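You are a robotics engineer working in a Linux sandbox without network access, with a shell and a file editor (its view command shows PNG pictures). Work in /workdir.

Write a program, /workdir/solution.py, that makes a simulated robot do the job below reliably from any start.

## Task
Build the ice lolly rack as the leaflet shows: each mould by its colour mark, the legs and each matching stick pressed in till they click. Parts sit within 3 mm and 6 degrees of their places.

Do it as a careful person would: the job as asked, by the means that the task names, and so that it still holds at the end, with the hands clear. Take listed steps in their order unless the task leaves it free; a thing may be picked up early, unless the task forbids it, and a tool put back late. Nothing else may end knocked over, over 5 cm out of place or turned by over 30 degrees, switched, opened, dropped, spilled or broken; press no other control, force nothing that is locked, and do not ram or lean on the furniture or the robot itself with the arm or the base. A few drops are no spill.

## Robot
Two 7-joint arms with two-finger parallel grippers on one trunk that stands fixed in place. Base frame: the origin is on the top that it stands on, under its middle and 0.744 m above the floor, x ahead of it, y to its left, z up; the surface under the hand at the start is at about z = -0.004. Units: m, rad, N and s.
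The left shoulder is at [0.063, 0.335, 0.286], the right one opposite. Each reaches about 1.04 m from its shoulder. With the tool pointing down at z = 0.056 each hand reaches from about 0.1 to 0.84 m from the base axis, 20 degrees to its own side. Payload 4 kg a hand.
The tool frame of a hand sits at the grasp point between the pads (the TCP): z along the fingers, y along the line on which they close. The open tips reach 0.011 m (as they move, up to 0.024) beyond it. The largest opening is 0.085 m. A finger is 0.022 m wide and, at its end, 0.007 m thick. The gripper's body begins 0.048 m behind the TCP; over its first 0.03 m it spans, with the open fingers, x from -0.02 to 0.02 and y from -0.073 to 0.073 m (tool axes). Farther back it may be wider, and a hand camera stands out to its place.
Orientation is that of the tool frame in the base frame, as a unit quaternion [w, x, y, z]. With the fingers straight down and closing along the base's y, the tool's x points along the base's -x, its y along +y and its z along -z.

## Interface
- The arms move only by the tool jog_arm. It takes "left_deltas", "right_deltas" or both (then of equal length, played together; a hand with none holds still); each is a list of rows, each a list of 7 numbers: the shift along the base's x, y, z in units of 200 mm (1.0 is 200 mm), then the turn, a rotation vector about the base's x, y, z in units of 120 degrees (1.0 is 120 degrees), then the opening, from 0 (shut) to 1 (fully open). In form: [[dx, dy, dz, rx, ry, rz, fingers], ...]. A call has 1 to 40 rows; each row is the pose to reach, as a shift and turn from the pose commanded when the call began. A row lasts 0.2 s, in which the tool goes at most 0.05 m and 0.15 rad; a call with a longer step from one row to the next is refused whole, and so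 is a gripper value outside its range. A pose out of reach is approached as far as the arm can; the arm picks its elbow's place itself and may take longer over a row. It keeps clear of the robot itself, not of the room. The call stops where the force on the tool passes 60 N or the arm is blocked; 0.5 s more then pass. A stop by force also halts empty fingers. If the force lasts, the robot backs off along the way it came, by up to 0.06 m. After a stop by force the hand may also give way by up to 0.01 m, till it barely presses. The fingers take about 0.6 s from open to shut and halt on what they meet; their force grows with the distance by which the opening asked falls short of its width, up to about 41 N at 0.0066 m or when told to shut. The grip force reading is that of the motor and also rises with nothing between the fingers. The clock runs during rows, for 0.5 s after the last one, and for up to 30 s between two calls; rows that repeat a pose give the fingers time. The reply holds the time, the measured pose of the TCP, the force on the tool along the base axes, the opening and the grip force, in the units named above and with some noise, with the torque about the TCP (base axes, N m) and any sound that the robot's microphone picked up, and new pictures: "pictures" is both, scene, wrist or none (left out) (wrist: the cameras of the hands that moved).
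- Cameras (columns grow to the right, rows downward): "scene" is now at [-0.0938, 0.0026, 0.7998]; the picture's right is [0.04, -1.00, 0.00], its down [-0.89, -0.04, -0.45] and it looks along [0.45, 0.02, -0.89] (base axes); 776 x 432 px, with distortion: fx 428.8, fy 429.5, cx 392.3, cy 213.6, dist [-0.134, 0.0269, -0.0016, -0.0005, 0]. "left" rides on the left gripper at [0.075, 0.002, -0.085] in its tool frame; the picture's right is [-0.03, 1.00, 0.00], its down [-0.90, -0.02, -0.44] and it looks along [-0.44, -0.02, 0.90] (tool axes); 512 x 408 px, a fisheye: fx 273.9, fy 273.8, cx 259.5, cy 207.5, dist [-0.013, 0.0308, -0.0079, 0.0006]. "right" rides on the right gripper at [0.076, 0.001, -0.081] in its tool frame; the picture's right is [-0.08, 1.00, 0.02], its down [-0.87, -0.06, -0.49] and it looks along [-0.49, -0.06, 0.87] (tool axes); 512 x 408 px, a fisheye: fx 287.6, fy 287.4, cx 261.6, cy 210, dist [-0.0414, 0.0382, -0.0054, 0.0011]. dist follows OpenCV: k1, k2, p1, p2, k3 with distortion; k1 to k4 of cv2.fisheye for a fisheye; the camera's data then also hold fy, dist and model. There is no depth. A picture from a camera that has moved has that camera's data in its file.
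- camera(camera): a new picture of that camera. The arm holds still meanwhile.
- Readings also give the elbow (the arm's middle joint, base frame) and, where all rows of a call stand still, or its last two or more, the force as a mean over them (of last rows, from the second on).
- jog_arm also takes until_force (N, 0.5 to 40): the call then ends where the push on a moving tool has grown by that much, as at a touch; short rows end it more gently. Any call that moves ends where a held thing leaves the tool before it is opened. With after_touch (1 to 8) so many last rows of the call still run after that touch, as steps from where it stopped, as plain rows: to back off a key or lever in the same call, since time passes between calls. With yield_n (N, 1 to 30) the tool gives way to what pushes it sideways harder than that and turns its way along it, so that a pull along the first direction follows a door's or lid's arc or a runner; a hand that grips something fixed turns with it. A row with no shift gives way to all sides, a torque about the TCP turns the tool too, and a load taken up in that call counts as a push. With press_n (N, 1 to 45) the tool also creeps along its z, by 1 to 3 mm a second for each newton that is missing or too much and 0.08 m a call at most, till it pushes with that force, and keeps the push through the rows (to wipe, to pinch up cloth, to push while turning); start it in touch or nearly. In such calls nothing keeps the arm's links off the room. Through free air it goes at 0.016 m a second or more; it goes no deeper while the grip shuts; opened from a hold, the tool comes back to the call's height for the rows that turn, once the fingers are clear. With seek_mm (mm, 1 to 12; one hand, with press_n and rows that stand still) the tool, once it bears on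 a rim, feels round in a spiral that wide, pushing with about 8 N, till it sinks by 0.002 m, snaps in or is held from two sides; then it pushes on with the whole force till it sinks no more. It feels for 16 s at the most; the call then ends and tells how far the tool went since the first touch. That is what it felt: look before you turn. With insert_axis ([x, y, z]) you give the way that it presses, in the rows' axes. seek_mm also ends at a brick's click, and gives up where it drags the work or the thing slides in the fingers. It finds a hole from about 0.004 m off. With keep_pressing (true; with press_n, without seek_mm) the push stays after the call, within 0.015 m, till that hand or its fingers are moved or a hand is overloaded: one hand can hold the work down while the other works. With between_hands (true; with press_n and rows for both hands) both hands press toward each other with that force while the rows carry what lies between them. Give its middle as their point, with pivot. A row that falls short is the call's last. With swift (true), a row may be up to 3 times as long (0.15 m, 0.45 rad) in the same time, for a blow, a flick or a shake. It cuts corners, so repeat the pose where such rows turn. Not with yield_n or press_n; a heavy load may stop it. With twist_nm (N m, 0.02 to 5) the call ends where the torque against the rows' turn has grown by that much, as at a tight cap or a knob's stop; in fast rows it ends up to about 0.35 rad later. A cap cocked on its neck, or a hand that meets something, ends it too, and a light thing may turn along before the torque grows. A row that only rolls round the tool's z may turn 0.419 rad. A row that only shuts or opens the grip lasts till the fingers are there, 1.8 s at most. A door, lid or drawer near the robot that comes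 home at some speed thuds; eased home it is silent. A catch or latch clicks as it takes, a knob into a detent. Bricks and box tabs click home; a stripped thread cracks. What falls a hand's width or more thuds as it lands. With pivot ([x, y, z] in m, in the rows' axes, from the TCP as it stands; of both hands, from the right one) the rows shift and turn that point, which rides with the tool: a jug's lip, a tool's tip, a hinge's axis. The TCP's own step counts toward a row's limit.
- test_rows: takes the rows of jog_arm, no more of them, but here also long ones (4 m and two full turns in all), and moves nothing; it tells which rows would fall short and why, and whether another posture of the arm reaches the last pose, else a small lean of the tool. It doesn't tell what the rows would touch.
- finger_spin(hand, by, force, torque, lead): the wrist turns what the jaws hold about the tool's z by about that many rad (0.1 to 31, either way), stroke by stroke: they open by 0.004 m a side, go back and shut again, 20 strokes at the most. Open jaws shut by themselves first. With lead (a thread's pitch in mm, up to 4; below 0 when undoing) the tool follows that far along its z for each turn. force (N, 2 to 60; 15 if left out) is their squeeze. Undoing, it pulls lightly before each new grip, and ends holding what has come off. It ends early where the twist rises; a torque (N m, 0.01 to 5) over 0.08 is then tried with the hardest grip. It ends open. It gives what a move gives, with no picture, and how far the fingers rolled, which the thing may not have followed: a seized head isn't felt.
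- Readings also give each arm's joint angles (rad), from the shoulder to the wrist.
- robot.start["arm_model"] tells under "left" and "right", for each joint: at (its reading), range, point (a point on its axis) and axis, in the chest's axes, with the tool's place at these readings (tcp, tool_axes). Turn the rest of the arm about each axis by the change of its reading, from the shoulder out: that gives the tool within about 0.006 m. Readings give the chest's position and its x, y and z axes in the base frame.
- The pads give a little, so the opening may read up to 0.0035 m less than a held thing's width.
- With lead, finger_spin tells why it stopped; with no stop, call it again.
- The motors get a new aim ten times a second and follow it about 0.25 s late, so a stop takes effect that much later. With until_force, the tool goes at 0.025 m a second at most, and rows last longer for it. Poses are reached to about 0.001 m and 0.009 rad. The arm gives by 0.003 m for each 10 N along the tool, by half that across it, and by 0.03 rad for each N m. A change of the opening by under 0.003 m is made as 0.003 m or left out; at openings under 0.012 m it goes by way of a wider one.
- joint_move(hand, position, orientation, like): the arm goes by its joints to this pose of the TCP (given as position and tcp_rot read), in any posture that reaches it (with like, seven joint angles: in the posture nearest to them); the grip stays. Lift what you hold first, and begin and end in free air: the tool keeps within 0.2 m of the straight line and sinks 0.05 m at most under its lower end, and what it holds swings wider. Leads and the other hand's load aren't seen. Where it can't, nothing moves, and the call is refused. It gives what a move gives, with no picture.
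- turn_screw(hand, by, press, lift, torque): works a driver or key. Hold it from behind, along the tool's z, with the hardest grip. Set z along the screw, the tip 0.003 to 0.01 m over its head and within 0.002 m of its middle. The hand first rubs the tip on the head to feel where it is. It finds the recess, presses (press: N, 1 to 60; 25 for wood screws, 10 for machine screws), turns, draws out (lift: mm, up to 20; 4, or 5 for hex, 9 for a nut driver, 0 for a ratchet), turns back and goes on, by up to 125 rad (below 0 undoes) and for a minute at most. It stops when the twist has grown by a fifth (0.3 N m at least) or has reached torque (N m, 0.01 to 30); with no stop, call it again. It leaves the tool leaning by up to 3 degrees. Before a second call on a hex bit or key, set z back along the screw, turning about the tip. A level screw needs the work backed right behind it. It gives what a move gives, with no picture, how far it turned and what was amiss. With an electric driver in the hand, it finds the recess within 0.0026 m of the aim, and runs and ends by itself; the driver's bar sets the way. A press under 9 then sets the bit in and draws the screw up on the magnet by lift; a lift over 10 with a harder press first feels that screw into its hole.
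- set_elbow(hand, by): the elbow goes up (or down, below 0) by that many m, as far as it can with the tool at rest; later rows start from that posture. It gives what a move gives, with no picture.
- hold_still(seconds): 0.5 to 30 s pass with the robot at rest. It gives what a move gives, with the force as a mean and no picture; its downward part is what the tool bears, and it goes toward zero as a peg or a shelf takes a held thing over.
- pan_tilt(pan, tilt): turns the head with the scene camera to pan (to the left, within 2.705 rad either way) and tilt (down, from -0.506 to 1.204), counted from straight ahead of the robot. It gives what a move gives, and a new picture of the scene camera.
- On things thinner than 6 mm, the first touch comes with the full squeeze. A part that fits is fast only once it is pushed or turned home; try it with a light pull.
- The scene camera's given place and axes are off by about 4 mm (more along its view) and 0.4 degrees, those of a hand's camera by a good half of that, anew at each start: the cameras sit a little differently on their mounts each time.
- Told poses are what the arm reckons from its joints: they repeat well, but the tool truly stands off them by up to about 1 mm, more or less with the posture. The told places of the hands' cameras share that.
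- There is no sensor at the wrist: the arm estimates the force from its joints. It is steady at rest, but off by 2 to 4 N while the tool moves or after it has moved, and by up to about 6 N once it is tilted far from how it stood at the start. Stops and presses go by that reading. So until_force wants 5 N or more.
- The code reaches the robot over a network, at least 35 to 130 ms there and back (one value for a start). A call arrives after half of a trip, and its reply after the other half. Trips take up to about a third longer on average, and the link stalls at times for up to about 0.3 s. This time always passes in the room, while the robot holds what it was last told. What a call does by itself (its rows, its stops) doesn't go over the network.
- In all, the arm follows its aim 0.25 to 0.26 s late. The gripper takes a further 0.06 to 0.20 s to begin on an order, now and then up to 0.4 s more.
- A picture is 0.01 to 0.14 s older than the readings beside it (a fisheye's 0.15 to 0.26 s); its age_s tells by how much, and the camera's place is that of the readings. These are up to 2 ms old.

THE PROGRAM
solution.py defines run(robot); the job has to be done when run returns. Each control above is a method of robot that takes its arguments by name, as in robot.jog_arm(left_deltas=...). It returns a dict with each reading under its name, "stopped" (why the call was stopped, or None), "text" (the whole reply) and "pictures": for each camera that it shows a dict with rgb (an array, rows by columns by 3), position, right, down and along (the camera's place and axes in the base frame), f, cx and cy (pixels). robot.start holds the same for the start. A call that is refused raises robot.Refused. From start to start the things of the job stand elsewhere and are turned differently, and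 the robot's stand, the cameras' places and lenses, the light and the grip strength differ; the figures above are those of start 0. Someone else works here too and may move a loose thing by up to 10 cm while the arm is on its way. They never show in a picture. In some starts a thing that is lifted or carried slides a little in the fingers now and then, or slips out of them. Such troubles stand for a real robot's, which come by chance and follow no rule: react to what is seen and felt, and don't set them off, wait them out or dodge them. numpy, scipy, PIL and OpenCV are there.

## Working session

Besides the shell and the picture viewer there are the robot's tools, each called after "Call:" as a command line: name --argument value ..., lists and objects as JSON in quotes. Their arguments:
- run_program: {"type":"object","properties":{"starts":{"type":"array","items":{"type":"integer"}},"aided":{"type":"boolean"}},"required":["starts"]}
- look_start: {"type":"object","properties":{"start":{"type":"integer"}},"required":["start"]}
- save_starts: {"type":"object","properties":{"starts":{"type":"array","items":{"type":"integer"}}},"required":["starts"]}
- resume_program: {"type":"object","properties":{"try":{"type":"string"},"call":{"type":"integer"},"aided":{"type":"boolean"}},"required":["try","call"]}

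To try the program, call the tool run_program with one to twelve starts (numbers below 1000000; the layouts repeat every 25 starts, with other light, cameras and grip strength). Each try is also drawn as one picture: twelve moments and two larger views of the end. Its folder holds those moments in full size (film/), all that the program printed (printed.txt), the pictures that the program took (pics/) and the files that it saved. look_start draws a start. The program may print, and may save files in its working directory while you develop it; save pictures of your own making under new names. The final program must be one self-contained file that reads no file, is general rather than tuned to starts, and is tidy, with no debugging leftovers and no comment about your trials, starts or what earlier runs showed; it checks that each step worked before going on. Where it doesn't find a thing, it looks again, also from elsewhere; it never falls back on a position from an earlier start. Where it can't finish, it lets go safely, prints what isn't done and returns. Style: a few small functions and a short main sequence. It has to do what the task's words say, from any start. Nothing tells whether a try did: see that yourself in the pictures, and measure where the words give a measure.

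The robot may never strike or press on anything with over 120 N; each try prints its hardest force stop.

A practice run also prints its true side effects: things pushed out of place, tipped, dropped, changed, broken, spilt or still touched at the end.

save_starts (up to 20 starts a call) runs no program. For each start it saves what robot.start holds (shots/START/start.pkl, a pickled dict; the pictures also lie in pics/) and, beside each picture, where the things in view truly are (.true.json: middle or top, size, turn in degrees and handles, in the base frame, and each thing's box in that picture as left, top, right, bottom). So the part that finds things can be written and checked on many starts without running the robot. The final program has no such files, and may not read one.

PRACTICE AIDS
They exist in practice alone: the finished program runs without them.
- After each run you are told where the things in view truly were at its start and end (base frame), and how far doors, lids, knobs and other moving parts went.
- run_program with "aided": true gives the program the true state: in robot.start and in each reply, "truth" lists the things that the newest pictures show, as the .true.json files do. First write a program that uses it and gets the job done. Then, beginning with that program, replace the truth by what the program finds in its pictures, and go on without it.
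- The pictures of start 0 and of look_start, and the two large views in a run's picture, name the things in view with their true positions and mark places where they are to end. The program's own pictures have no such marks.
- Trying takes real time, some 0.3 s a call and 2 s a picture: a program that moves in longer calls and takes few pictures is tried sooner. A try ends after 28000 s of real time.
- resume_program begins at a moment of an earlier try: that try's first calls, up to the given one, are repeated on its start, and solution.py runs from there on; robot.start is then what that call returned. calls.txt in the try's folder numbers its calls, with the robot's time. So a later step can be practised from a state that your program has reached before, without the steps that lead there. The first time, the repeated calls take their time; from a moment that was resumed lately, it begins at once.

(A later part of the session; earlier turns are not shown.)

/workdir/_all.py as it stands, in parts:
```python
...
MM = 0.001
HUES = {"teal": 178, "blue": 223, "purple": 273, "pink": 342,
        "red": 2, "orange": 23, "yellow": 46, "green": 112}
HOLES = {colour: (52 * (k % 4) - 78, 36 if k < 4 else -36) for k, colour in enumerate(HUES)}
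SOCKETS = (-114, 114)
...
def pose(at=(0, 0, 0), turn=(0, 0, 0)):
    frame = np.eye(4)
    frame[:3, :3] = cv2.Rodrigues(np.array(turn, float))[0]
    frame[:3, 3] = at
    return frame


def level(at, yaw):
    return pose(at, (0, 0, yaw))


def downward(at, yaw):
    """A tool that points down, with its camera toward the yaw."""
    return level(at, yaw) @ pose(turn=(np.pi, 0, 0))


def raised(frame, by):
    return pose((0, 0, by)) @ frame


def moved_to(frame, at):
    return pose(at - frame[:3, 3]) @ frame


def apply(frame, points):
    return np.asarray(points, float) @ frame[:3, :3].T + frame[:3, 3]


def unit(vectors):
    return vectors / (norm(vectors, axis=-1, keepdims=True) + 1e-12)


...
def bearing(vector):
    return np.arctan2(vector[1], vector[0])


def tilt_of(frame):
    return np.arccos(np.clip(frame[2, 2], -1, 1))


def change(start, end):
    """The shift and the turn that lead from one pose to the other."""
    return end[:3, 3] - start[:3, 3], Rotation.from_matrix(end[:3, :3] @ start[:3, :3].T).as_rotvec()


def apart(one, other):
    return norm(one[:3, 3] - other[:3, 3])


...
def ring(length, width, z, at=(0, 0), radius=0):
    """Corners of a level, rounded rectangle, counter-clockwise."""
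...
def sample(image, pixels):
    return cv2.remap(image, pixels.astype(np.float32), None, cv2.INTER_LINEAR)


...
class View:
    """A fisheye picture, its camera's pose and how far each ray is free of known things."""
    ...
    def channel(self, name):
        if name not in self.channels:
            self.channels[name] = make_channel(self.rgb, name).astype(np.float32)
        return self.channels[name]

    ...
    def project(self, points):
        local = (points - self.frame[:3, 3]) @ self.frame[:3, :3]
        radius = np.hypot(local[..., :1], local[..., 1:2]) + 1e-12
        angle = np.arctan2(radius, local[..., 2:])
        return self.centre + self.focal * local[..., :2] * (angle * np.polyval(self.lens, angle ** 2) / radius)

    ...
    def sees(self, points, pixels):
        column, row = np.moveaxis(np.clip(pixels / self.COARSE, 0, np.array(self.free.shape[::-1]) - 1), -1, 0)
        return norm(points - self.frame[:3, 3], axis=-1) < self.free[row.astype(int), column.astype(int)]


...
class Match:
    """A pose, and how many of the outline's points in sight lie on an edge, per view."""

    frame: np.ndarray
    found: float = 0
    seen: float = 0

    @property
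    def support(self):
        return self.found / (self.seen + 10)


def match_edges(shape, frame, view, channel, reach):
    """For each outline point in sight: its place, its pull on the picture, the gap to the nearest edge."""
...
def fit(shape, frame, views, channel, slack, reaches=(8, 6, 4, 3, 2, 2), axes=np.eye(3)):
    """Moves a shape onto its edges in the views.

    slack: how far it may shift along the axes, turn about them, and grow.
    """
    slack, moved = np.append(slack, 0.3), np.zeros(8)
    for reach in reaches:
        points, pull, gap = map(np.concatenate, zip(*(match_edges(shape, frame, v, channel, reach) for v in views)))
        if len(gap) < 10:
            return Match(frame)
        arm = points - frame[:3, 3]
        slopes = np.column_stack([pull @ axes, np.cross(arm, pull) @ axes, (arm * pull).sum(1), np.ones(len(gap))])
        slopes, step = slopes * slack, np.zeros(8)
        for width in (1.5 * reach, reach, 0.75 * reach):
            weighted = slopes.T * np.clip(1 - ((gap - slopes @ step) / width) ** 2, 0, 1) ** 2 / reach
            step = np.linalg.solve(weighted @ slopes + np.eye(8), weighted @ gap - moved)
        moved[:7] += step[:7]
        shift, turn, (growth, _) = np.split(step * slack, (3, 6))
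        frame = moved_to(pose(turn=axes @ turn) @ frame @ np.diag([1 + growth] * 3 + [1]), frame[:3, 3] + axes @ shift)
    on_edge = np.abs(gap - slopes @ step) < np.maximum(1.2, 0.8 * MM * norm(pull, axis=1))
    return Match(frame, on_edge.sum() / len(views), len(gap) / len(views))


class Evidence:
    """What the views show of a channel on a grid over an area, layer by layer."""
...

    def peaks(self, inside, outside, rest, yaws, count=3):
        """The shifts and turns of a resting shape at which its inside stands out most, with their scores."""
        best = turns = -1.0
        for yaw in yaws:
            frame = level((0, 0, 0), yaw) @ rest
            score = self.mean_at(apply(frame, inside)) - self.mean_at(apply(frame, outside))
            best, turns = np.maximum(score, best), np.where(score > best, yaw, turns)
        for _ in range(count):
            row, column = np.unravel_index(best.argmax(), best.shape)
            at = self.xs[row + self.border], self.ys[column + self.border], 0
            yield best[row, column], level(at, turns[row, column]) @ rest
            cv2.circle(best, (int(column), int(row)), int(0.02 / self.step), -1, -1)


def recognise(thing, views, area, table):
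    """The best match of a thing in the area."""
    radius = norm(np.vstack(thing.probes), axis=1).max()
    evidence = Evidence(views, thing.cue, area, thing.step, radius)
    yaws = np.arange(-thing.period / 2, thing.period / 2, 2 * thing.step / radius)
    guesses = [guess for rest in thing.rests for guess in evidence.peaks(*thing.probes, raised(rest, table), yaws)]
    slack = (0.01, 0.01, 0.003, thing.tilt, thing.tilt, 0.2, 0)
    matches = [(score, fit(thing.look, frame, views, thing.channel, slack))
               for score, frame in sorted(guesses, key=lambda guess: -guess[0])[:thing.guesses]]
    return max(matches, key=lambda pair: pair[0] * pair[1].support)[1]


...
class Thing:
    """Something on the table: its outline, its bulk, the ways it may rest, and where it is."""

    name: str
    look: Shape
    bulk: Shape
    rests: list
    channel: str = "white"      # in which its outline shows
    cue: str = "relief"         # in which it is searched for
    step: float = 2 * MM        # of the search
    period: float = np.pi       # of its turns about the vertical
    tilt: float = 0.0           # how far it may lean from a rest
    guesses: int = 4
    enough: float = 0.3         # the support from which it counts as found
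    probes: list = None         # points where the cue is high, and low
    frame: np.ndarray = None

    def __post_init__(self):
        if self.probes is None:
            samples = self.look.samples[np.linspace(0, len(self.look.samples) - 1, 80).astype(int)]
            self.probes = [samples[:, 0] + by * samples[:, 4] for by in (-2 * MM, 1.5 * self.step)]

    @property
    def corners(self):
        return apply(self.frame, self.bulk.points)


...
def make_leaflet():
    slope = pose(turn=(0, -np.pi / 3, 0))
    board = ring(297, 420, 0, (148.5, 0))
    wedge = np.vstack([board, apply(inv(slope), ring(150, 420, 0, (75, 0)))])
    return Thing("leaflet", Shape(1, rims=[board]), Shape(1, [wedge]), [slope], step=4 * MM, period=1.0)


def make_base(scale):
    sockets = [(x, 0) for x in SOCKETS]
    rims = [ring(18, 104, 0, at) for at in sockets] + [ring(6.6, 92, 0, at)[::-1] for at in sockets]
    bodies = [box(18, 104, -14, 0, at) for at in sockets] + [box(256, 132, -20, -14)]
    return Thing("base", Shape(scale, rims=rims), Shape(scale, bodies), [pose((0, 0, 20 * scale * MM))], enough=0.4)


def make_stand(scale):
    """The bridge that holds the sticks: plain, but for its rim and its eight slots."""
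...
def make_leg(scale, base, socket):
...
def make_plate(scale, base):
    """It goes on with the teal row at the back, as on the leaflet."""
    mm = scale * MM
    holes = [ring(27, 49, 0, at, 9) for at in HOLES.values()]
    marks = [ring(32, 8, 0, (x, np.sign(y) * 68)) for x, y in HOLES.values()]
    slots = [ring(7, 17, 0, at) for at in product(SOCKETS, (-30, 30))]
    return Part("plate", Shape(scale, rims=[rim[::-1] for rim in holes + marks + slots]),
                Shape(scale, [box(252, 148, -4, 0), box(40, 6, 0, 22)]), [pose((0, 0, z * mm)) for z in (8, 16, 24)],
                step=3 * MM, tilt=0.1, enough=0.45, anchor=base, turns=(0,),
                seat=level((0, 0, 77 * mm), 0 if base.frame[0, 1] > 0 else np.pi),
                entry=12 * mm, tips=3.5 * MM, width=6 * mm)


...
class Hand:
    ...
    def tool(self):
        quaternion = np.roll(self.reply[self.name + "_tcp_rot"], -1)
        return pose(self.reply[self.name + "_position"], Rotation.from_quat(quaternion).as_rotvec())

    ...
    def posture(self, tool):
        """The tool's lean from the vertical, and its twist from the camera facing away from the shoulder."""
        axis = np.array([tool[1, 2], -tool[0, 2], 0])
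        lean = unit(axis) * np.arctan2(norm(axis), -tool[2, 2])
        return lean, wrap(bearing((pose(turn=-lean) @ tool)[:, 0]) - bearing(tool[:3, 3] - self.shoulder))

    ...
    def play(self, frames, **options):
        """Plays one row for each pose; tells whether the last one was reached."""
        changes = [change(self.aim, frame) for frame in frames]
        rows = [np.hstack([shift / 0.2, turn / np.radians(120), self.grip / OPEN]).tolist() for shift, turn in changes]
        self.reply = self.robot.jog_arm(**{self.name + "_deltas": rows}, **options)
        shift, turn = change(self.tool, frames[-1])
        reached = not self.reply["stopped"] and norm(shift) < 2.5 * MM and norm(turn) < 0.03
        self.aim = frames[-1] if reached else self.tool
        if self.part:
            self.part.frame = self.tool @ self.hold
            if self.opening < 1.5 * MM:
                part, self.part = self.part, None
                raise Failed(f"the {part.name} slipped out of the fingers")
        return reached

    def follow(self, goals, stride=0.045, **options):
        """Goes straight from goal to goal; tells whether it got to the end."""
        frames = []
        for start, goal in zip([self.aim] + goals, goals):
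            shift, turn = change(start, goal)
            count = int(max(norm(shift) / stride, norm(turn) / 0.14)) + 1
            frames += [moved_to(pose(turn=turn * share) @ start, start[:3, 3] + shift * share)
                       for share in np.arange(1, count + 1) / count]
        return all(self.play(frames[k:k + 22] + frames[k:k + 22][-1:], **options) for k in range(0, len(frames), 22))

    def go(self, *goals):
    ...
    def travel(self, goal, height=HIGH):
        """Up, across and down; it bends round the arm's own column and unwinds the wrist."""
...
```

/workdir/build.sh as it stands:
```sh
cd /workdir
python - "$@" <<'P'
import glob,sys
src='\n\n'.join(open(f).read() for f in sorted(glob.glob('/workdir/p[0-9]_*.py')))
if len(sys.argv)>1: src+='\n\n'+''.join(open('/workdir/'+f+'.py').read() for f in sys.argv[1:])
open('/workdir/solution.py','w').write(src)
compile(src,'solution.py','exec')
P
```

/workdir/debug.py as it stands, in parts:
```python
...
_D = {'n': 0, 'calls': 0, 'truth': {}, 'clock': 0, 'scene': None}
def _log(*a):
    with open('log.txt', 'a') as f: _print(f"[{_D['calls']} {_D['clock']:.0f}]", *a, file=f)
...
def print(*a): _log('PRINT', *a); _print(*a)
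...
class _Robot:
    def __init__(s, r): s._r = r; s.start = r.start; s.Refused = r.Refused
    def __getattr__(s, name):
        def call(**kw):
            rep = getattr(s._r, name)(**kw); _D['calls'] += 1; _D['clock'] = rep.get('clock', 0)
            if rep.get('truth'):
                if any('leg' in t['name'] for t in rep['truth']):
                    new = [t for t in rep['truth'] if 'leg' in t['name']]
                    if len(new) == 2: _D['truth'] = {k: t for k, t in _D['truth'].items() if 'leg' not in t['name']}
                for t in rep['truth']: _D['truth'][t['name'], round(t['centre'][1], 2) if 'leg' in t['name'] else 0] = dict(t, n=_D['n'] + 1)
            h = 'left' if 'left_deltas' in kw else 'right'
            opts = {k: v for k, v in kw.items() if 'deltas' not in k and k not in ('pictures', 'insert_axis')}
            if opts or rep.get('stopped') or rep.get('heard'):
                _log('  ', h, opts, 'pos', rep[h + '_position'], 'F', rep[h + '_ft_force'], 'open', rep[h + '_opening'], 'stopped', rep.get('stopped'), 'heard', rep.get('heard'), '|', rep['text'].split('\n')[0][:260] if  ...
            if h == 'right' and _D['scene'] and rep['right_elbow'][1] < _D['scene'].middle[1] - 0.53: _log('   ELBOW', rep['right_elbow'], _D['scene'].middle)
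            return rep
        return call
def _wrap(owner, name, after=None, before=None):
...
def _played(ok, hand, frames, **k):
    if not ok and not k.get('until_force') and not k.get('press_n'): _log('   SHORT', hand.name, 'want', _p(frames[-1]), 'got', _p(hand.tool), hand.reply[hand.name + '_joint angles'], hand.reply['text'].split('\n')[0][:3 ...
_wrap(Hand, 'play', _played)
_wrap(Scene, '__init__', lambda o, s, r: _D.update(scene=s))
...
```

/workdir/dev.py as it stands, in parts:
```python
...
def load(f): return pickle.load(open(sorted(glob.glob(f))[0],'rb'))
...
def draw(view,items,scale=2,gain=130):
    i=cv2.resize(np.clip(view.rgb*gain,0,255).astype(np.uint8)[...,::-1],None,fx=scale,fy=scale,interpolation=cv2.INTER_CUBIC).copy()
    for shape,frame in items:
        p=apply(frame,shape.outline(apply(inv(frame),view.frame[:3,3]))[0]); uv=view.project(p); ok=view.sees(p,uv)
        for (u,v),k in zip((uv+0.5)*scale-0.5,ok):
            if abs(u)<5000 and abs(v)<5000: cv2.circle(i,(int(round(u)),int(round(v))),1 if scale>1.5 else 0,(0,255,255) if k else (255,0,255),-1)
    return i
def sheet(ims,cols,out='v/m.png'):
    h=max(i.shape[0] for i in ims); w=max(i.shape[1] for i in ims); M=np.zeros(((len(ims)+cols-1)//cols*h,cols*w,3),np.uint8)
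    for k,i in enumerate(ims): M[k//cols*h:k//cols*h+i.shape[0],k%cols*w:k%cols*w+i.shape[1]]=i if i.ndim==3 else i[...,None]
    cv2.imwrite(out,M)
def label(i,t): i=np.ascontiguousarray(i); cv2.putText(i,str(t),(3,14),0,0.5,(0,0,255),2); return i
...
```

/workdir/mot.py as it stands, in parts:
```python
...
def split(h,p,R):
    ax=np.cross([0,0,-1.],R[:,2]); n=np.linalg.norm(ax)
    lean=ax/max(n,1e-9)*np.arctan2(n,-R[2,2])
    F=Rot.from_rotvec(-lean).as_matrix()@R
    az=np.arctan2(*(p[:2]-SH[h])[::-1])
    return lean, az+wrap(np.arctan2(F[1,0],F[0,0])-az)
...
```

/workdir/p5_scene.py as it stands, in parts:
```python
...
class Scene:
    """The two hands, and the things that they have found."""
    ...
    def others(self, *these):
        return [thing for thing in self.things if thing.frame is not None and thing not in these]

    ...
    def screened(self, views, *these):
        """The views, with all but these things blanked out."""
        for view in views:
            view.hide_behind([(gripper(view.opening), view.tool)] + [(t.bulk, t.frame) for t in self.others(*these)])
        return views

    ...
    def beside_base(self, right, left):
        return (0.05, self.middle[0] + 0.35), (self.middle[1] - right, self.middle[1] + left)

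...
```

```bash
cd /workdir && grep -v "view" runs/012_start101/log.txt | grep -v "recognise base\|mould\|stick" | head -40 | cut -c1-420
```

```text
[7 18] calib left [ 1.5265 -2.0793  0.0311]
[12 28] calib right [ 3.9024 -1.5256  2.845 ]
[12 28]   fit measure_base ? sup 0.59 seen 256 moved [ 1.2 -0.6  1.4] [ 0.   0.  -0.3] 
[12 28] base 0.9452678570015471 (353.2,113.5,14.9 yaw -57.9 tilt 0.0) table -0.004007272098273796
[12 28]   recognise leaflet sup 0.89 seen 162 (517.8,134.5,0.7 yaw 1.4 tilt 60.0)  0.6s
[22 55]   fit measure_base ? sup 0.74 seen 292 moved [0.6 0.1 5.2] [ 0.  0. -0.] 
[22 55] base 0.9307035970259836 (354.4,111.7,17.3 yaw -57.6 tilt 0.0) table -0.00128855646897812
[53 113]   recognise plate sup 0.77 seen 287 (176.5,-114.3,13.2 yaw 76.9 tilt 7.7) err [1.4 0.9 0.5] dyaw -0.1 truetilt 8 age 0 1.1s
[53 113]   recognise leg sup 0.39 seen 11 (257.2,490.0,86.6 yaw -1.2 tilt 0.0) err [1.2 1.  2.7] dyaw 0.8 truetilt 0 age 0 0.9s
[53 113]   recognise leg sup 0.39 seen 11 (257.2,490.0,86.6 yaw -1.2 tilt 0.0) err [1.2 1.  2.7] dyaw 0.8 truetilt 0 age 0 0.8s
[53 113] BUILD_IN leg
[84 204]   recognise leg sup 0.46 seen 13 (256.0,488.5,84.8 yaw -1.1 tilt 0.0) err [ 0.  -0.5  0.9] dyaw 0.9 truetilt 0 age 0 1.9s
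[84 204]   grip leg left (256.0,488.5,87.4 yaw -1.1 tilt 180.0) w 5.6 cost 0.17 crowd 0.00 passes False at [  0.  -0. -21.] 0.0s
[87 215]   fit confirm leg sup 0.79 seen 76 moved [-0.   1.4 -0. ] [ 0.   0.  -0.6] err [-0.   0.9  0.9] dyaw 0.3 truetilt 0 age 0
[87 215]   grip leg left (256.0,489.9,87.4 yaw -1.7 tilt 180.0) w 5.6 cost 0.18 crowd 0.00 passes False at [  0.   0. -21.] 0.0s
[91 222]    left {'until_force': 8} pos [0.2558, 0.4894, 0.0874] F [2.5, -0.3, 1.9] open 0.0152 stopped None heard None | 
[92 224]   grasped leg 0.0055 expected 0.0056
[94 228] SEAT left
[96 232]   fit line_up leg sup 0.21 seen 28 moved [-0.1 -0.1  0.1] [ 0. -0. -0.] err [ 0.1 -0.3  0.3] dyaw -0.5 truetilt 0 age 0
[96 232]   fit line_up base sup 0.77 seen 157 moved [-0.8  1.4  0. ] [0.  0.  0.4] 
[98 235]    left {'until_force': 8} pos [0.2957, 0.202, 0.1014] F [1.3, 0.8, 2.6] open 0.0055 stopped stopped in row 4 (left hand): the force on the tool changed by as much as was asked; the commanded pose now lies on the row's line, as far along as the tool got heard None | 
[99 242]    left {'press_n': 10, 'seek_mm': 5} pos [0.2973, 0.2015, 0.0884] F [-1.0, 0.4, 0.9] open 0.0055 stopped stopped in row 10 (left hand): it sank and bears again, or is held from two sides; the commanded pose is now the measured one heard snap | clock: 241.8
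[102 246] BUILD_IN leg
[131 302]   recognise leg sup 0.42 seen 10 (256.7,416.6,85.1 yaw -86.1 tilt 0.0) err [-0.3  0.6  1.2] dyaw -0.1 truetilt 0 age 0 2.2s
[131 302] PRINT the leg is not to be seen; trying again
[132 305] BUILD_IN leg
[152 348]    right {} pos [0.5025, -0.2644, 0.2712] F [0.4, -2.3, 0.4] open 0.085 stopped stopped in row 12 (right hand): the arm was blocked (upper arm on something outside); the commanded pose is now the measured one heard None | 
[152 348]    ELBOW [0.2449, -0.434, 0.6491] [ 0.3544  0.1117 -0.0013]
[152 348]    SHORT right want (501.8,-266.3,213.7 yaw -24.5 tilt 180.0) got (502.5,-264.4,271.2 yaw -24.0 tilt 179.0) [-0.471, 0.541, -1.011, 1.517, 0.483, 1.337, -1.004] clock: 348.4
[152 348] PRINT the right arm did not get where it should; trying again
[153 349]    ELBOW [0.237, -0.43, 0.6539] [ 0.3544  0.1117 -0.0013]
[153 349] BUILD_IN leg
[169 382]    SHORT right want (397.9,-308.3,213.7 yaw -80.3 tilt 180.0) got (396.7,-308.8,211.5 yaw -80.8 tilt 179.7) [-0.627, 0.286, -0.841, 1.967, 0.251, 0.993, -1.744] clock: 382.2
[173 388]    right {} pos [0.5051, -0.2602, 0.2401] F [0.9, -1.9, 1.1] open 0.085 stopped stopped in row 12 (right hand): the arm was blocked (upper arm on something outside); the commanded pose is now the measured one heard None | 
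[173 388]    ELBOW [0.258, -0.4339, 0.6422] [ 0.3544  0.1117 -0.0013]
[173 388]    SHORT right want (503.2,-263.1,213.7 yaw -23.0 tilt 180.0) got (505.1,-260.2,240.1 yaw -22.1 tilt 178.4) [-0.445, 0.574, -0.986, 1.576, 0.522, 1.257, -1.014] clock: 388.2
[173 388] PRINT the right arm did not get where it should; trying again
[174 389]    ELBOW [0.239, -0.426, 0.654] [ 0.3544  0.1117 -0.0013]
[174 389] BUILD_IN leg
[193 428]    right {} pos [0.4994, -0.2723, 0.2556] F [1.0, -1.7, 0.4] open 0.085 stopped stopped in row 12 (right hand): the arm was blocked (upper arm on something outside); the commanded pose is now the measured one heard None | 
```

```bash
cd /workdir && cat > x1.py <<'E'
def _run(robot):
    sc=Scene(robot); r=sc.right; l=sc.left
    l.travel(downward((.3,.6,.33),0))
    def rep(t):
        e=np.array(r.reply['right_elbow']); d=unit((r.tool[:3,3]-r.shoulder)[:2]); v=(e-r.shoulder)[:2]
        _log(t,'twist %.2f'%r.posture(r.tool)[1],'side %.3f'%(d[0]*v[1]-d[1]*v[0]),e,r.reply['right_joint angles'])
    for at in ((.45,-.33,.31),(.3,-.3,.31),(.38,0.05,.31),(.19,-.13,.31)):
        at=np.array(at); _log(at)
        for tw in (0,-1,-1.5,-2,-2.3,-2.6,-2,-1,0,1,1.5,2,2.3,2.6,2,1,0):
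            try: r.travel(downward(at,bearing(at-r.shoulder)+tw))
            except Failed as e: _log(e)
            rep('')
        r.reply=robot._r.set_elbow(hand='right',by=0.1); rep('after set_elbow'); _log(r.reply['text'][:100], r.reply['stopped'])
E
sh build.sh debug x1
```

```text
(no output)
```

Call:
run_program --starts '[120]' --aided true

```text
start 120: the program ran to its end; ended at 168 s after 75 calls; force stops 0; side effects: none; picture: runs/013_start120/film.png
truly, at the start (base frame, m): rack plate middle [0.086, -0.549, 0.028], turned 90.0 degrees; red mould middle [0.404, -0.542, 0.047], turned -117.0 degrees; orange mould middle [0.264, -0.54, 0.052], turned -91.0 degrees; yellow mould middle [0.331, -0.723, 0.047], turned 56.0 degrees; green mould middle [0.324, -0.418, 0.047], turned 87.0 degrees; teal mould middle [0.262, -0.655, 0.052], turned 89.0 degrees; blue mould middle [0.337, -0.599, 0.052], turned 94.0 degrees; purple mould middle [0.263, -0.597, 0.052], turned -91.0 degrees; pink mould middle [0.34, -0.484, 0.052], turned 77.0 degrees; rack leg middle [0.19, 0.099, 0.051], turned 86.0 degrees; rack leg middle [0.196, -0.011, 0.051], turned -15.0 degrees; red stick middle [0.299, 0.0, 0.061], turned 97.0 degrees; orange stick middle [0.305, 0.056, 0.061], turned -88.0 degrees; yellow stick middle [0.45, 0.194, 0.017], turned -86.0 degrees; green stick middle [0.367, -0.065, 0.061], turned -96.0 degrees; teal stick middle [0.449, 0.008, 0.013], turned -2.0 degrees
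truly, at the end (base frame, m): rack plate middle [0.086, -0.549, 0.028], turned 90.0 degrees; red mould middle [0.404, -0.542, 0.047], turned -117.0 degrees; orange mould middle [0.264, -0.54, 0.052], turned -91.0 degrees; yellow mould middle [0.331, -0.723, 0.047], turned 56.0 degrees; green mould middle [0.324, -0.418, 0.047], turned 87.0 degrees; blue mould middle [0.337, -0.599, 0.052], turned 94.0 degrees; purple mould middle [0.263, -0.597, 0.052], turned -91.0 degrees; pink mould middle [0.34, -0.484, 0.052], turned 77.0 degrees; rack leg middle [0.19, 0.099, 0.051], turned 86.0 degrees; rack leg middle [0.196, -0.011, 0.051], turned -15.0 degrees; red stick middle [0.299, 0.0, 0.061], turned 97.0 degrees; orange stick middle [0.305, 0.056, 0.061], turned -88.0 degrees; yellow stick middle [0.45, 0.194, 0.017], turned -86.0 degrees; green stick middle [0.367, -0.065, 0.061], turned -96.0 degrees; teal stick middle [0.449, 0.008, 0.013], turned -2.0 degrees; blue stick middle [0.268, 0.184, 0.017], turned 75.0 degrees
```

```bash
cd /workdir && cat runs/013_start120/log.txt | cut -c1-200
```

```text
[2 7] [ 0.45 -0.33  0.31]
[4 14]  twist -0.00 side 0.018 [ 0.1451 -0.3161  0.698 ] [0.225, 0.201, 0.281, 1.627, -0.056, 1.318, 0.073]
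[5 16]  twist -1.00 side 0.026 [ 0.147  -0.308   0.6971] [0.318, 0.208, 0.403, 1.627, -0.086, 1.326, -0.887]
[6 18]  twist -1.50 side 0.035 [ 0.147  -0.2991  0.6958] [0.412, 0.213, 0.52, 1.632, -0.11, 1.325, -1.361]
[7 20]  twist -2.00 side 0.040 [ 0.1458 -0.294   0.696 ] [0.468, 0.215, 0.588, 1.637, -0.124, 1.321, -1.847]
[8 22]  twist -2.30 side 0.044 [ 0.1473 -0.29    0.6961] [0.497, 0.22, 0.632, 1.635, -0.136, 1.328, -2.129]
[9 24]  twist -2.60 side 0.047 [ 0.1472 -0.287   0.6951] [0.532, 0.223, 0.675, 1.637, -0.145, 1.328, -2.417]
[10 26]  twist -2.00 side 0.039 [ 0.147  -0.295   0.6961] [0.452, 0.216, 0.574, 1.634, -0.126, 1.328, -1.845]
[11 28]  twist -1.01 side 0.027 [ 0.146  -0.3071  0.697 ] [0.333, 0.206, 0.417, 1.63, -0.086, 1.323, -0.894]
[12 31]  twist -0.00 side 0.017 [ 0.1461 -0.3172  0.698 ] [0.216, 0.202, 0.269, 1.625, -0.054, 1.319, 0.072]
[13 34]  twist 1.00 side 0.007 [ 0.1451 -0.3271  0.698 ] [0.101, 0.202, 0.127, 1.621, -0.026, 1.321, 1.044]
[14 36]  twist 1.50 side 0.006 [ 0.1448 -0.328   0.6979] [0.086, 0.201, 0.108, 1.621, -0.021, 1.318, 1.539]
[15 38]  twist 2.00 side 0.001 [ 0.145  -0.3331  0.698 ] [0.03, 0.201, 0.038, 1.621, -0.007, 1.314, 2.021]
[16 40]  twist 2.30 side -0.002 [ 0.145  -0.3359  0.6981] [-0.007, 0.202, -0.003, 1.62, 0.0, 1.314, 2.314]
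[17 42]  twist 2.60 side -0.005 [ 0.1449 -0.3392  0.698 ] [-0.04, 0.204, -0.047, 1.618, 0.012, 1.318, 2.604]
[18 44]  twist 2.00 side -0.000 [ 0.146  -0.3342  0.698 ] [0.017, 0.204, 0.023, 1.618, -0.002, 1.321, 2.021]
[19 46]  twist 1.00 side 0.008 [ 0.1469 -0.326   0.6979] [0.113, 0.206, 0.14, 1.62, -0.026, 1.323, 1.042]
[20 49]  twist 0.00 side 0.020 [ 0.1461 -0.314   0.6967] [0.25, 0.206, 0.318, 1.625, -0.07, 1.325, 0.096]
[20 49] after set_elbow twist 0.00 side 0.020 [ 0.1461 -0.314   0.6967] [0.25, 0.206, 0.318, 1.625, -0.07, 1.325, 0.096]
[20 49] clock: 50.0
left_position: [0.2997, 0.6001, 0.3302]
left_tcp_rot: [-0.002, 1.0, 0.0, 0.001]
left_ft_ None
[20 49] [ 0.3  -0.3   0.31]
[21 52]  twist -0.01 side -0.013 [ 0.0022 -0.357   0.7019] [0.349, -0.155, 0.19, 1.988, 0.03, 1.306, -0.026]
[22 55]  twist -1.00 side -0.004 [-0.0001 -0.3489  0.7019] [0.215, -0.152, 0.079, 1.988, 0.014, 1.302, -0.997]
[23 57]  twist -1.50 side -0.000 [-0.001  -0.345   0.7019] [0.15, -0.15, 0.024, 1.986, 0.005, 1.302, -1.478]
[24 59]  twist -2.00 side 0.004 [-0.0001 -0.34    0.7018] [0.084, -0.143, -0.026, 1.981, -0.007, 1.306, -1.962]
[25 60]  twist -2.30 side 0.006 [-0.0008 -0.3379  0.7021] [0.047, -0.145, -0.058, 1.979, -0.01, 1.306, -2.251]
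[26 62]  twist -2.60 side 0.008 [-0.001  -0.3361  0.7021] [0.009, -0.145, -0.089, 1.979, -0.016, 1.306, -2.545]
[27 64]  twist -2.01 side 0.004 [-0.0008 -0.3401  0.702 ] [0.072, -0.145, -0.037, 1.981, -0.009, 1.307, -1.963]
[28 67]  twist -1.01 side -0.001 [ 0.     -0.3458  0.702 ] [0.176, -0.148, 0.045, 1.984, 0.009, 1.306, -0.99]
[29 70]  twist -0.00 side -0.013 [ 0.0019 -0.3569  0.7018] [0.342, -0.155, 0.183, 1.99, 0.031, 1.306, -0.023]
[30 73]  twist 1.00 side -0.019 [ 0.0038 -0.3629  0.702 ] [0.452, -0.159, 0.279, 1.988, 0.045, 1.309, 0.958]
[31 75]  twist 1.50 side -0.024 [ 0.0051 -0.3679  0.7011] [0.511, -0.164, 0.325, 1.991, 0.056, 1.307, 1.443]
[32 77]  twist 2.00 side -0.032 [ 0.0059 -0.376   0.701 ] [0.628, -0.175, 0.419, 1.995, 0.075, 1.307, 1.913]
[33 78]  twist 2.30 side -0.036 [ 0.0071 -0.3801  0.6998] [0.67, -0.182, 0.452, 1.995, 0.082, 1.309, 2.201]
[34 80]  twist 2.60 side -0.039 [ 0.008  -0.383   0.6999] [0.714, -0.185, 0.487, 1.997, 0.089, 1.309, 2.491]
[35 82]  twist 2.00 side -0.031 [ 0.0059 -0.3751  0.7011] [0.613, -0.173, 0.407, 1.995, 0.073, 1.307, 1.918]
[36 85]  twist 1.00 side -0.020 [ 0.0052 -0.364   0.7021] [0.461, -0.157, 0.284, 1.988, 0.047, 1.309, 0.953]
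[37 88]  twist -0.00 side -0.011 [ 0.002  -0.3549  0.702 ] [0.325, -0.152, 0.169, 1.988, 0.028, 1.306, -0.019]
[37 88] after set_elbow twist -0.00 side -0.011 [ 0.002  -0.3549  0.702 ] [0.325, -0.152, 0.169, 1.988, 0.028, 1.306, -0.017]
[37 88] clock: 88.6
left_position: [0.2997, 0.6001, 0.3302]
left_tcp_rot: [-0.002, 1.0, 0.0, 0.001]
left_ft_ None
[37 88] [0.38 0.05 0.31]
[38 92]  twist -0.00 side -0.021 [ 0.199  -0.2021  0.662 ] [0.773, 0.468, -0.161, 1.244, 0.073, 1.436, -0.051]
[39 94]  twist -1.00 side 0.002 [ 0.18   -0.1891  0.6639] [0.894, 0.456, 0.045, 1.255, -0.024, 1.431, -0.972]
[40 96]  twist -1.50 side 0.013 [ 0.171 -0.182  0.664] [0.955, 0.452, 0.148, 1.262, -0.068, 1.428, -1.435]
[41 98]  twist -2.00 side 0.025 [ 0.163  -0.1738  0.6631] [1.018, 0.457, 0.25, 1.262, -0.113, 1.435, -1.892]
[42 100]  twist -2.30 side 0.032 [ 0.1579 -0.1689  0.662 ] [1.056, 0.459, 0.314, 1.265, -0.141, 1.435, -2.173]
[43 102]  twist -2.60 side 0.039 [ 0.1539 -0.1621  0.66  ] [1.091, 0.468, 0.375, 1.26, -0.169, 1.447, -2.447]
[44 104]  twist -2.00 side 0.024 [ 0.164 -0.174  0.663] [1.014, 0.457, 0.243, 1.262, -0.108, 1.435, -1.899]
[45 107]  twist -1.00 side 0.001 [ 0.1819 -0.1889  0.6629] [0.883, 0.459, 0.026, 1.251, -0.01, 1.436, -0.977]
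[46 110]  twist 0.00 side -0.021 [ 0.199  -0.2021  0.6621] [0.77, 0.468, -0.164, 1.246, 0.075, 1.436, -0.045]
[47 112]  twist 1.00 side -0.047 [ 0.219 -0.218  0.659] [0.644, 0.487, -0.387, 1.246, 0.182, 1.44, 0.867]
[48 114]  twist 1.50 side -0.060 [ 0.2309 -0.2251  0.6559] [0.581, 0.504, -0.501, 1.243, 0.241, 1.45, 1.325]
[49 116]  twist 2.00 side -0.074 [ 0.244 -0.231  0.651] [0.524, 0.529, -0.618, 1.237, 0.302, 1.466, 1.775]
[50 118]  twist 2.30 side -0.084 [ 0.2521 -0.2362  0.648 ] [0.487, 0.543, -0.688, 1.239, 0.34, 1.47, 2.04]
[51 120]  twist 2.60 side -0.094 [ 0.262  -0.24    0.6441] [0.454, 0.564, -0.761, 1.232, 0.38, 1.489, 2.314]
[52 122]  twist 2.00 side -0.076 [ 0.246  -0.231   0.6499] [0.522, 0.532, -0.621, 1.232, 0.302, 1.471, 1.777]
[53 125]  twist 1.00 side -0.049 [ 0.2221 -0.2182  0.6579] [0.635, 0.492, -0.396, 1.241, 0.183, 1.445, 0.869]
[54 128]  twist -0.00 side -0.024 [ 0.2008 -0.204   0.662 ] [0.759, 0.469, -0.182, 1.244, 0.08, 1.438, -0.054]
[54 128] after set_elbow twist -0.00 side -0.024 [ 0.2008 -0.204   0.662 ] [0.759, 0.469, -0.182, 1.244, 0.08, 1.438, -0.054]
[54 128] clock: 128.4
left_position: [0.2997, 0.6001, 0.3302]
left_tcp_rot: [-0.002, 1.0, 0.0, 0.001]
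left_ft None
[54 128] [ 0.19 -0.13  0.31]
[55 131]  twist 0.00 side 0.019 [ 0.0131 -0.3769  0.7011] [0.7, -0.155, -0.243, 1.984, -0.035, 1.306, 0.082]
[56 134]  twist -1.00 side 0.025 [ 0.009  -0.373   0.7012] [0.613, -0.155, -0.309, 1.981, -0.049, 1.309, -0.895]
[57 136]  twist -1.50 side 0.031 [ 0.0038 -0.3699  0.701 ] [0.539, -0.159, -0.368, 1.981, -0.061, 1.307, -1.375]
[58 138]  twist -2.00 side 0.036 [-0.001  -0.3672  0.7009] [0.463, -0.164, -0.429, 1.979, -0.072, 1.309, -1.855]
[59 140]  twist -2.30 side 0.040 [-0.004  -0.3651  0.7   ] [0.414, -0.168, -0.469, 1.979, -0.077, 1.309, -2.147]
[60 141]  twist -2.60 side 0.044 [-0.0069 -0.3621  0.7001] [0.363, -0.169, -0.51, 1.977, -0.084, 1.309, -2.431]
[61 143]  twist -2.00 side 0.037 [-0.0012 -0.3661  0.7009] [0.447, -0.162, -0.443, 1.979, -0.073, 1.309, -1.855]
[62 146]  twist -1.00 side 0.027 [ 0.0078 -0.3711  0.701 ] [0.572, -0.152, -0.344, 1.977, -0.056, 1.311, -0.888]
[63 149]  twist 0.00 side 0.019 [ 0.0142 -0.3751  0.7019] [0.689, -0.15, -0.251, 1.981, -0.037, 1.311, 0.084]
[64 152]  twist 1.00 side 0.008 [ 0.022  -0.3829  0.7019] [0.859, -0.154, -0.105, 1.988, -0.019, 1.306, 1.052]
[65 154]  twist 1.50 side 0.005 [ 0.025  -0.385   0.7018] [0.913, -0.154, -0.061, 1.99, -0.012, 1.306, 1.543]
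[66 156]  twist 2.00 side 0.002 [ 0.028  -0.386   0.7018] [0.965, -0.154, -0.016, 1.99, -0.005, 1.307, 2.032]
[67 157]  twist 2.30 side -0.001 [ 0.03   -0.3871  0.7018] [1.0, -0.154, 0.007, 1.99, 0.003, 1.307, 2.321]
[68 159]  twist 2.60 side -0.002 [ 0.0311 -0.388   0.7019] [1.031, -0.155, 0.035, 1.991, 0.007, 1.306, 2.613]
[69 161]  twist 2.00 side 0.003 [ 0.0271 -0.3851  0.702 ] [0.951, -0.152, -0.033, 1.988, -0.003, 1.307, 2.028]
[70 164]  twist 1.00 side 0.012 [ 0.0199 -0.3799  0.7019] [0.819, -0.15, -0.141, 1.984, -0.021, 1.306, 1.061]
[71 167]  twist -0.00 side 0.020 [ 0.013  -0.375   0.7021] [0.684, -0.15, -0.25, 1.979, -0.04, 1.311, 0.091]
[71 167] after set_elbow twist 0.00 side 0.020 [ 0.013  -0.375   0.7021] [0.684, -0.15, -0.25, 1.979, -0.04, 1.311, 0.091]
[71 167] clock: 167.6
left_position: [0.2997, 0.6001, 0.3302]
left_tcp_rot: [-0.002, 1.0, 0.0, 0.001]
left_ft None
[71 167] END
```

```bash
cd /workdir && cat > rp.py <<'E'
from dev import *
import _all
class Fake:
    start=pickle.load(open('/workdir/shots/0/start.pkl','rb'))
def rundir(r): return sorted(glob.glob(f'/workdir/runs/*{r}' if 'start' in str(r) else f'/workdir/runs/*_start{r}'))[-1]
def raw(r,n): return pickle.load(open(f'{rundir(r)}/v{n:03d}.pkl','rb'))
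def count(r): return len(glob.glob(rundir(r)+'/v*.pkl'))
def getview(r,n):
    P=raw(r,n); P['rgb']=cv2.imdecode(P['rgb'],1); v=View(P,P['tool'],P['opening']); v.P=P; v.n=n
    e=raw(r,min(count(r),max(n,6)))['state']['hands'][P['hand']]['error']; v.frame=pose(-v.tool[:3,:3]@e)@v.told; return v
def getviews(r,a,b): return [getview(r,n) for n in range(a,b+1)]
def scene_at(r,n):
    st=raw(r,n)['state']; sc=Scene(Fake); sc.table,sc.middle=st['table'],st['middle']; size=sc.size=st['size']
    sc.base=make_base(size); sc.base.frame=st['things'][0][1]
    sc.stand,plate=make_stand(size),make_plate(size,sc.base)
    sc.parts=[make_leg(size,sc.base,k) for k in SOCKETS]+[plate]+[mk(size,plate,c) for mk in (make_mould,make_stick) for c in HUES]
    sc.things=[sc.base,make_leaflet(),sc.stand]+sc.parts
    for t,(name,F,inr) in zip(sc.things,st['things']):
        assert t.name==name; t.frame=F
        if inr: sc.rack.append(t)
    for h in sc.hands:
        H=st['hands'][h.name]; h.aim=H['aim']; h.hold=H['hold']; h.part=None if H['part'] is None else sc.things[H['part']]
    sc.get=lambda n:[t for t in sc.things if t.name==n][0]
    return sc
def pf(F): return 'None' if F is None else f"({F[0,3]*1e3:.1f},{F[1,3]*1e3:.1f},{F[2,3]*1e3:.1f} yaw {np.degrees(bearing(F[:,0])):.1f} tilt {np.degrees(tilt_of(F)):.1f})"
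if __name__=='__main__':
    # rp.py run scale cols n1 n2 ... [name filter]
    r=sys.argv[1]; scale=float(sys.argv[2]); cols=int(sys.argv[3]); ns=[int(a) for a in sys.argv[4:] if a.isdigit()]; names=[a for a in sys.argv[4:] if not a.isdigit()]
    ims=[]
    for n in ns:
        v=getview(r,n); items=[]
        if names:
            sc=scene_at(r,max(n,18)); items=[(t.look,t.frame) for t in sc.others() if any(k in t.name or k=='all' for k in names)]
        ims.append(label(draw(v,items,scale)[::-1,::-1],n))
    sheet(ims,cols)
E
python - <<'E'
s=open('p2_search.py').read()
s=s.replace('''    """A pose, and how many of the outline's points in sight lie on an edge, per view."""

    frame: np.ndarray
    found: float = 0
    seen: float = 0

    @property
    def support(self):
        return self.found / (self.seen + 10)
''','''    """A pose, the share of its outline that lies on edges, and how many points of it are in sight."""

    frame: np.ndarray
    share: float = 0
    seen: int = 0

    @property
    def support(self):
        return self.share * self.seen / (self.seen + 10)
''')
s=s.replace('''        points, pull, gap = map(np.concatenate, zip(*(match_edges(shape, frame, v, channel, reach) for v in views)))
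''','''        edges = [match_edges(shape, frame, view, channel, reach) for view in views]
        points, pull, gap = map(np.concatenate, zip(*edges))
''')
s=s.replace("return Match(frame, on_edge.sum() / len(views), len(gap) / len(views))","return Match(frame, on_edge.mean(), max(len(edge[0]) for edge in edges))")
open('p2_search.py','w').write(s)
E
cat > t13.py <<'E'
from rp import *
r='012_start108'; vs=getviews(r,1,17); sc=scene_at(r,18); p=sc.get('plate')
for t in sc.parts: t.frame=None
sc.screened(vs,p)
thing=p; radius = norm(np.vstack(thing.probes), axis=1).max()
ev=Evidence(vs,thing.cue,sc.beside_base(.55,0),thing.step,radius); yaws=np.arange(-thing.period / 2, thing.period / 2, 2 * thing.step / radius)
for rest in thing.rests:
    for s,F in ev.peaks(*thing.probes,raised(rest,sc.table),yaws,4):
        m=fit(thing.look,F,vs,'white',(0.01, 0.01, 0.003, thing.tilt, thing.tilt, 0.2, 0)); print(round(s,3),pf(F),round(m.support,2),pf(m.frame))
E
python t13.py; python rp.py 012_start108 0.75 5 3 4 5 6 7 8 9 10 11 12 13 14 15 16 17
```

```text
0.215 (74.0,-145.4,5.6 yaw 5.1 tilt 0.0) 0.46 (79.1,-146.0,4.8 yaw 6.1 tilt 6.9)
0.213 (131.0,-142.4,5.6 yaw 5.1 tilt 0.0) 0.62 (133.0,-140.2,11.4 yaw 6.0 tilt 7.0)
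0.182 (185.0,-136.4,5.6 yaw 5.1 tilt 0.0) 0.84 (186.9,-134.6,18.2 yaw 6.0 tilt 7.0)
0.166 (233.0,-133.4,5.6 yaw 7.7 tilt 0.0) 0.58 (240.7,-128.9,24.8 yaw 6.0 tilt 7.0)
0.276 (239.0,-130.4,13.9 yaw 5.1 tilt 0.0) 0.58 (240.7,-128.9,24.8 yaw 6.0 tilt 7.0)
0.266 (134.0,-139.4,13.9 yaw 5.1 tilt 0.0) 0.62 (133.0,-140.2,11.4 yaw 6.0 tilt 7.0)
0.233 (185.0,-136.4,13.9 yaw 5.1 tilt 0.0) 0.84 (186.9,-134.6,18.2 yaw 6.0 tilt 7.1)
0.231 (83.0,-145.4,13.9 yaw 5.1 tilt 0.0) 0.46 (79.2,-145.9,4.9 yaw 6.1 tilt 6.9)
0.259 (242.0,-130.4,22.3 yaw 5.1 tilt 0.0) 0.58 (240.7,-128.9,24.8 yaw 6.0 tilt 7.0)
0.245 (293.0,-124.4,22.3 yaw 5.1 tilt 0.0) 0.44 (294.6,-123.2,30.4 yaw 6.0 tilt 6.0)
0.242 (188.0,-133.4,22.3 yaw 5.1 tilt 0.0) 0.84 (186.9,-134.6,18.2 yaw 6.0 tilt 7.1)
0.212 (134.0,-139.4,22.3 yaw 5.1 tilt 0.0) 0.62 (133.0,-140.2,11.5 yaw 6.0 tilt 7.0)
```

View /workdir/v/m.png

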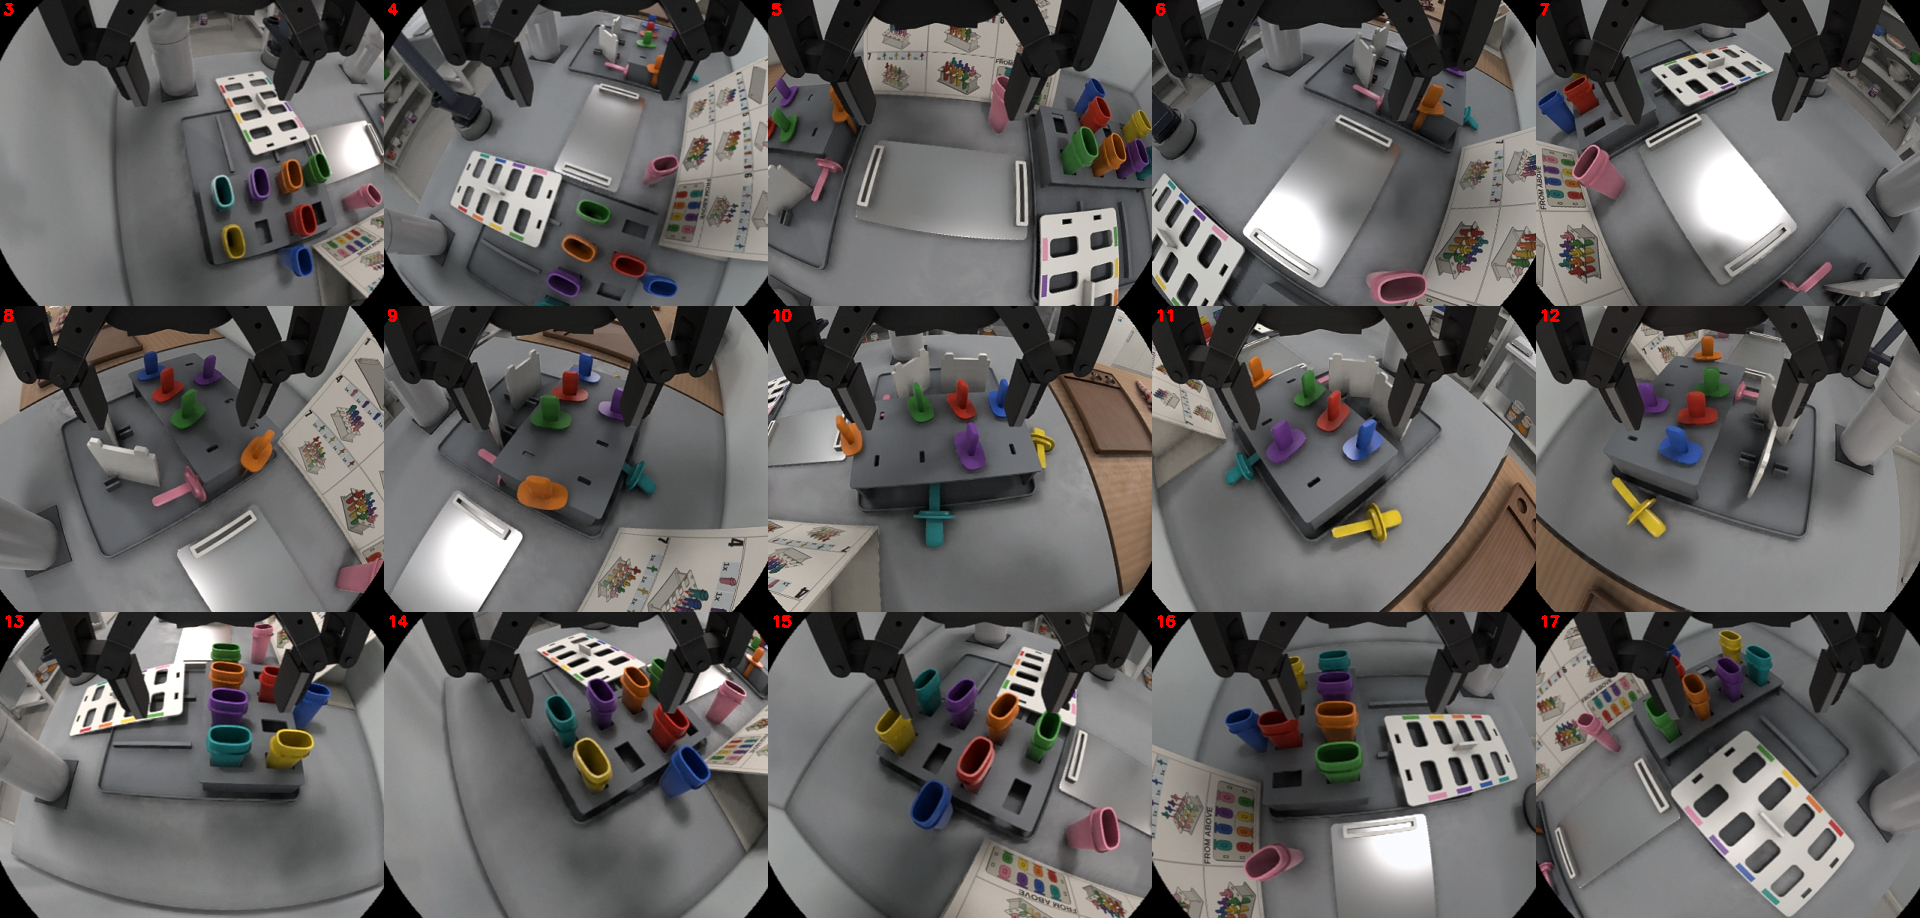

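```bash
cd /workdir && cat > ed.py <<'E'
def sub(f,a,b):
    import glob
    f=glob.glob('/workdir/'+f+'*.py')[0]; s=open(f).read()
    assert s.count(a)==1,(f,s.count(a),a); open(f,'w').write(s.replace(a,b))
E
python - <<'E'
from ed import sub
sub('p2_',"yaws, count=3)","yaws, count=4)")
sub('p2_','''def recognise(''','''def marks_seen(marks, frame, views):
    """How clearly the views show the colour marks of a thing at that pose."""
    total = 0
    for view, (colour, at) in product(views, marks.items()):
        point = apply(frame, [[at]])
        pixel = view.project(point)
        total += (view.sees(point, pixel) * sample(view.channel(colour), pixel)).item()
    return total


def recognise(''')
sub('p2_','''    return max(matches, key=lambda pair: pair[0] * pair[1].support)[1]
''','''    match = max(matches, key=lambda pair: pair[0] * pair[1].support ** 2)[1]
    match.frame = max(match.frame, match.frame @ level((0, 0, 0), np.pi), key=lambda f: marks_seen(thing.marks, f, views))
    return match
''')
sub('p3_','''    frame: np.ndarray = None

    def __post''','''    marks: dict = field(default_factory=dict)
    frame: np.ndarray = None

    def __post''')
sub('p3_','''    marks = [ring(32, 8, 0, (x, np.sign(y) * 68)) for x, y in HOLES.values()]
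''','''    marks = {colour: ring(32, 8, 0, (x, np.sign(y) * 68)) for colour, (x, y) in HOLES.items()}
''')
sub('p3_',"holes + marks + slots]","[*holes, *marks.values(), *slots]]")
sub('p3_',"step=3 * MM, tilt=0.1, enough=0.45, anchor=base, turns=(0,),","step=3 * MM, tilt=0.1, guesses=12, enough=0.45, anchor=base, turns=(0,),\n                marks={colour: corners.mean(0) * mm for colour, corners in marks.items()},")
sub('p4_',"        self.aim = frames[-1] if reached else self.tool\n","        self.aim = between(frames[-1], self.tool, 0.3 if reached else 1)\n")
sub('p4_','''            frames += [moved_to(pose(turn=turn * share) @ start, start[:3, 3] + shift * share)
                       for share in np.arange(1, count + 1) / count]
        return all(self.play(frames[k:k + 22] + frames[k:k + 22][-1:], **options) for k in range(0, len(frames), 22))
''','''            frames += [between(start, goal, (k + 1) / count) for k in range(count)]
        for stretch in np.array_split(frames, len(frames) // 20 + 1):
            self.lift_elbow()
            if not self.play([*stretch, stretch[-1]], **options):
                return False
        return True
''')
sub('p4_','''    def follow(self''','''    def lift_elbow(self):
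        """Brings the elbow back up if it has swung out to a side."""
        elbow, wrist = self.reply[self.name + "_elbow"] - self.shoulder, self.wrist(self.tool)
        if abs(norm(elbow[:2]) * np.sin(bearing(elbow) - bearing(wrist))) > 0.05:
            self.reply = self.robot.set_elbow(hand=self.name, by=0.1)

    def follow(self''')
sub('p1_','''def apart(''','''def between(start, end, share):
    shift, turn = change(start, end)
    return moved_to(pose(turn=turn * share) @ start, start[:3, 3] + shift * share)


def apart(''')
sub('debug',"h = 'left' if 'left_deltas' in kw else 'right'","h = kw.get('hand') or ('left' if 'left_deltas' in kw else 'right')")
sub('debug',"            if opts or rep.get('stopped')","            if name == 'set_elbow': _log('   set_elbow', h, _D['last'][h + '_elbow'], '->', rep[h + '_elbow'], np.subtract(rep[h + '_position'], _D['last'][h + '_position']) * 1e3, rep['stopped'])\n            elif opts or rep.get('stopped')")
sub('debug',"            return rep\n","            _D['last'] = rep\n            return rep\n")
sub('debug',"s.Refused = r.Refused","s.Refused = r.Refused; _D['last'] = r.start")
sub('debug',"'stopped', rep.get('stopped'), 'heard', rep.get('heard'), '|', rep['text'].split('\\n')[0][:260] if 'press_n' in opts else '')","'heard', rep.get('heard'), str(rep.get('stopped')).split('): ')[-1].split('; the comm')[0].replace('the force on the tool changed by as much as was asked', 'TOUCH'))")
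sub('debug',", hand.reply['text'].split('\\n')[0][:300])",", [l for l in hand.reply['text'].split('\\n') if not l.startswith(('left_', 'right_', 'chest', 'clock', 'head'))])")
E
sh build.sh debug
```

```text
(no output)
```

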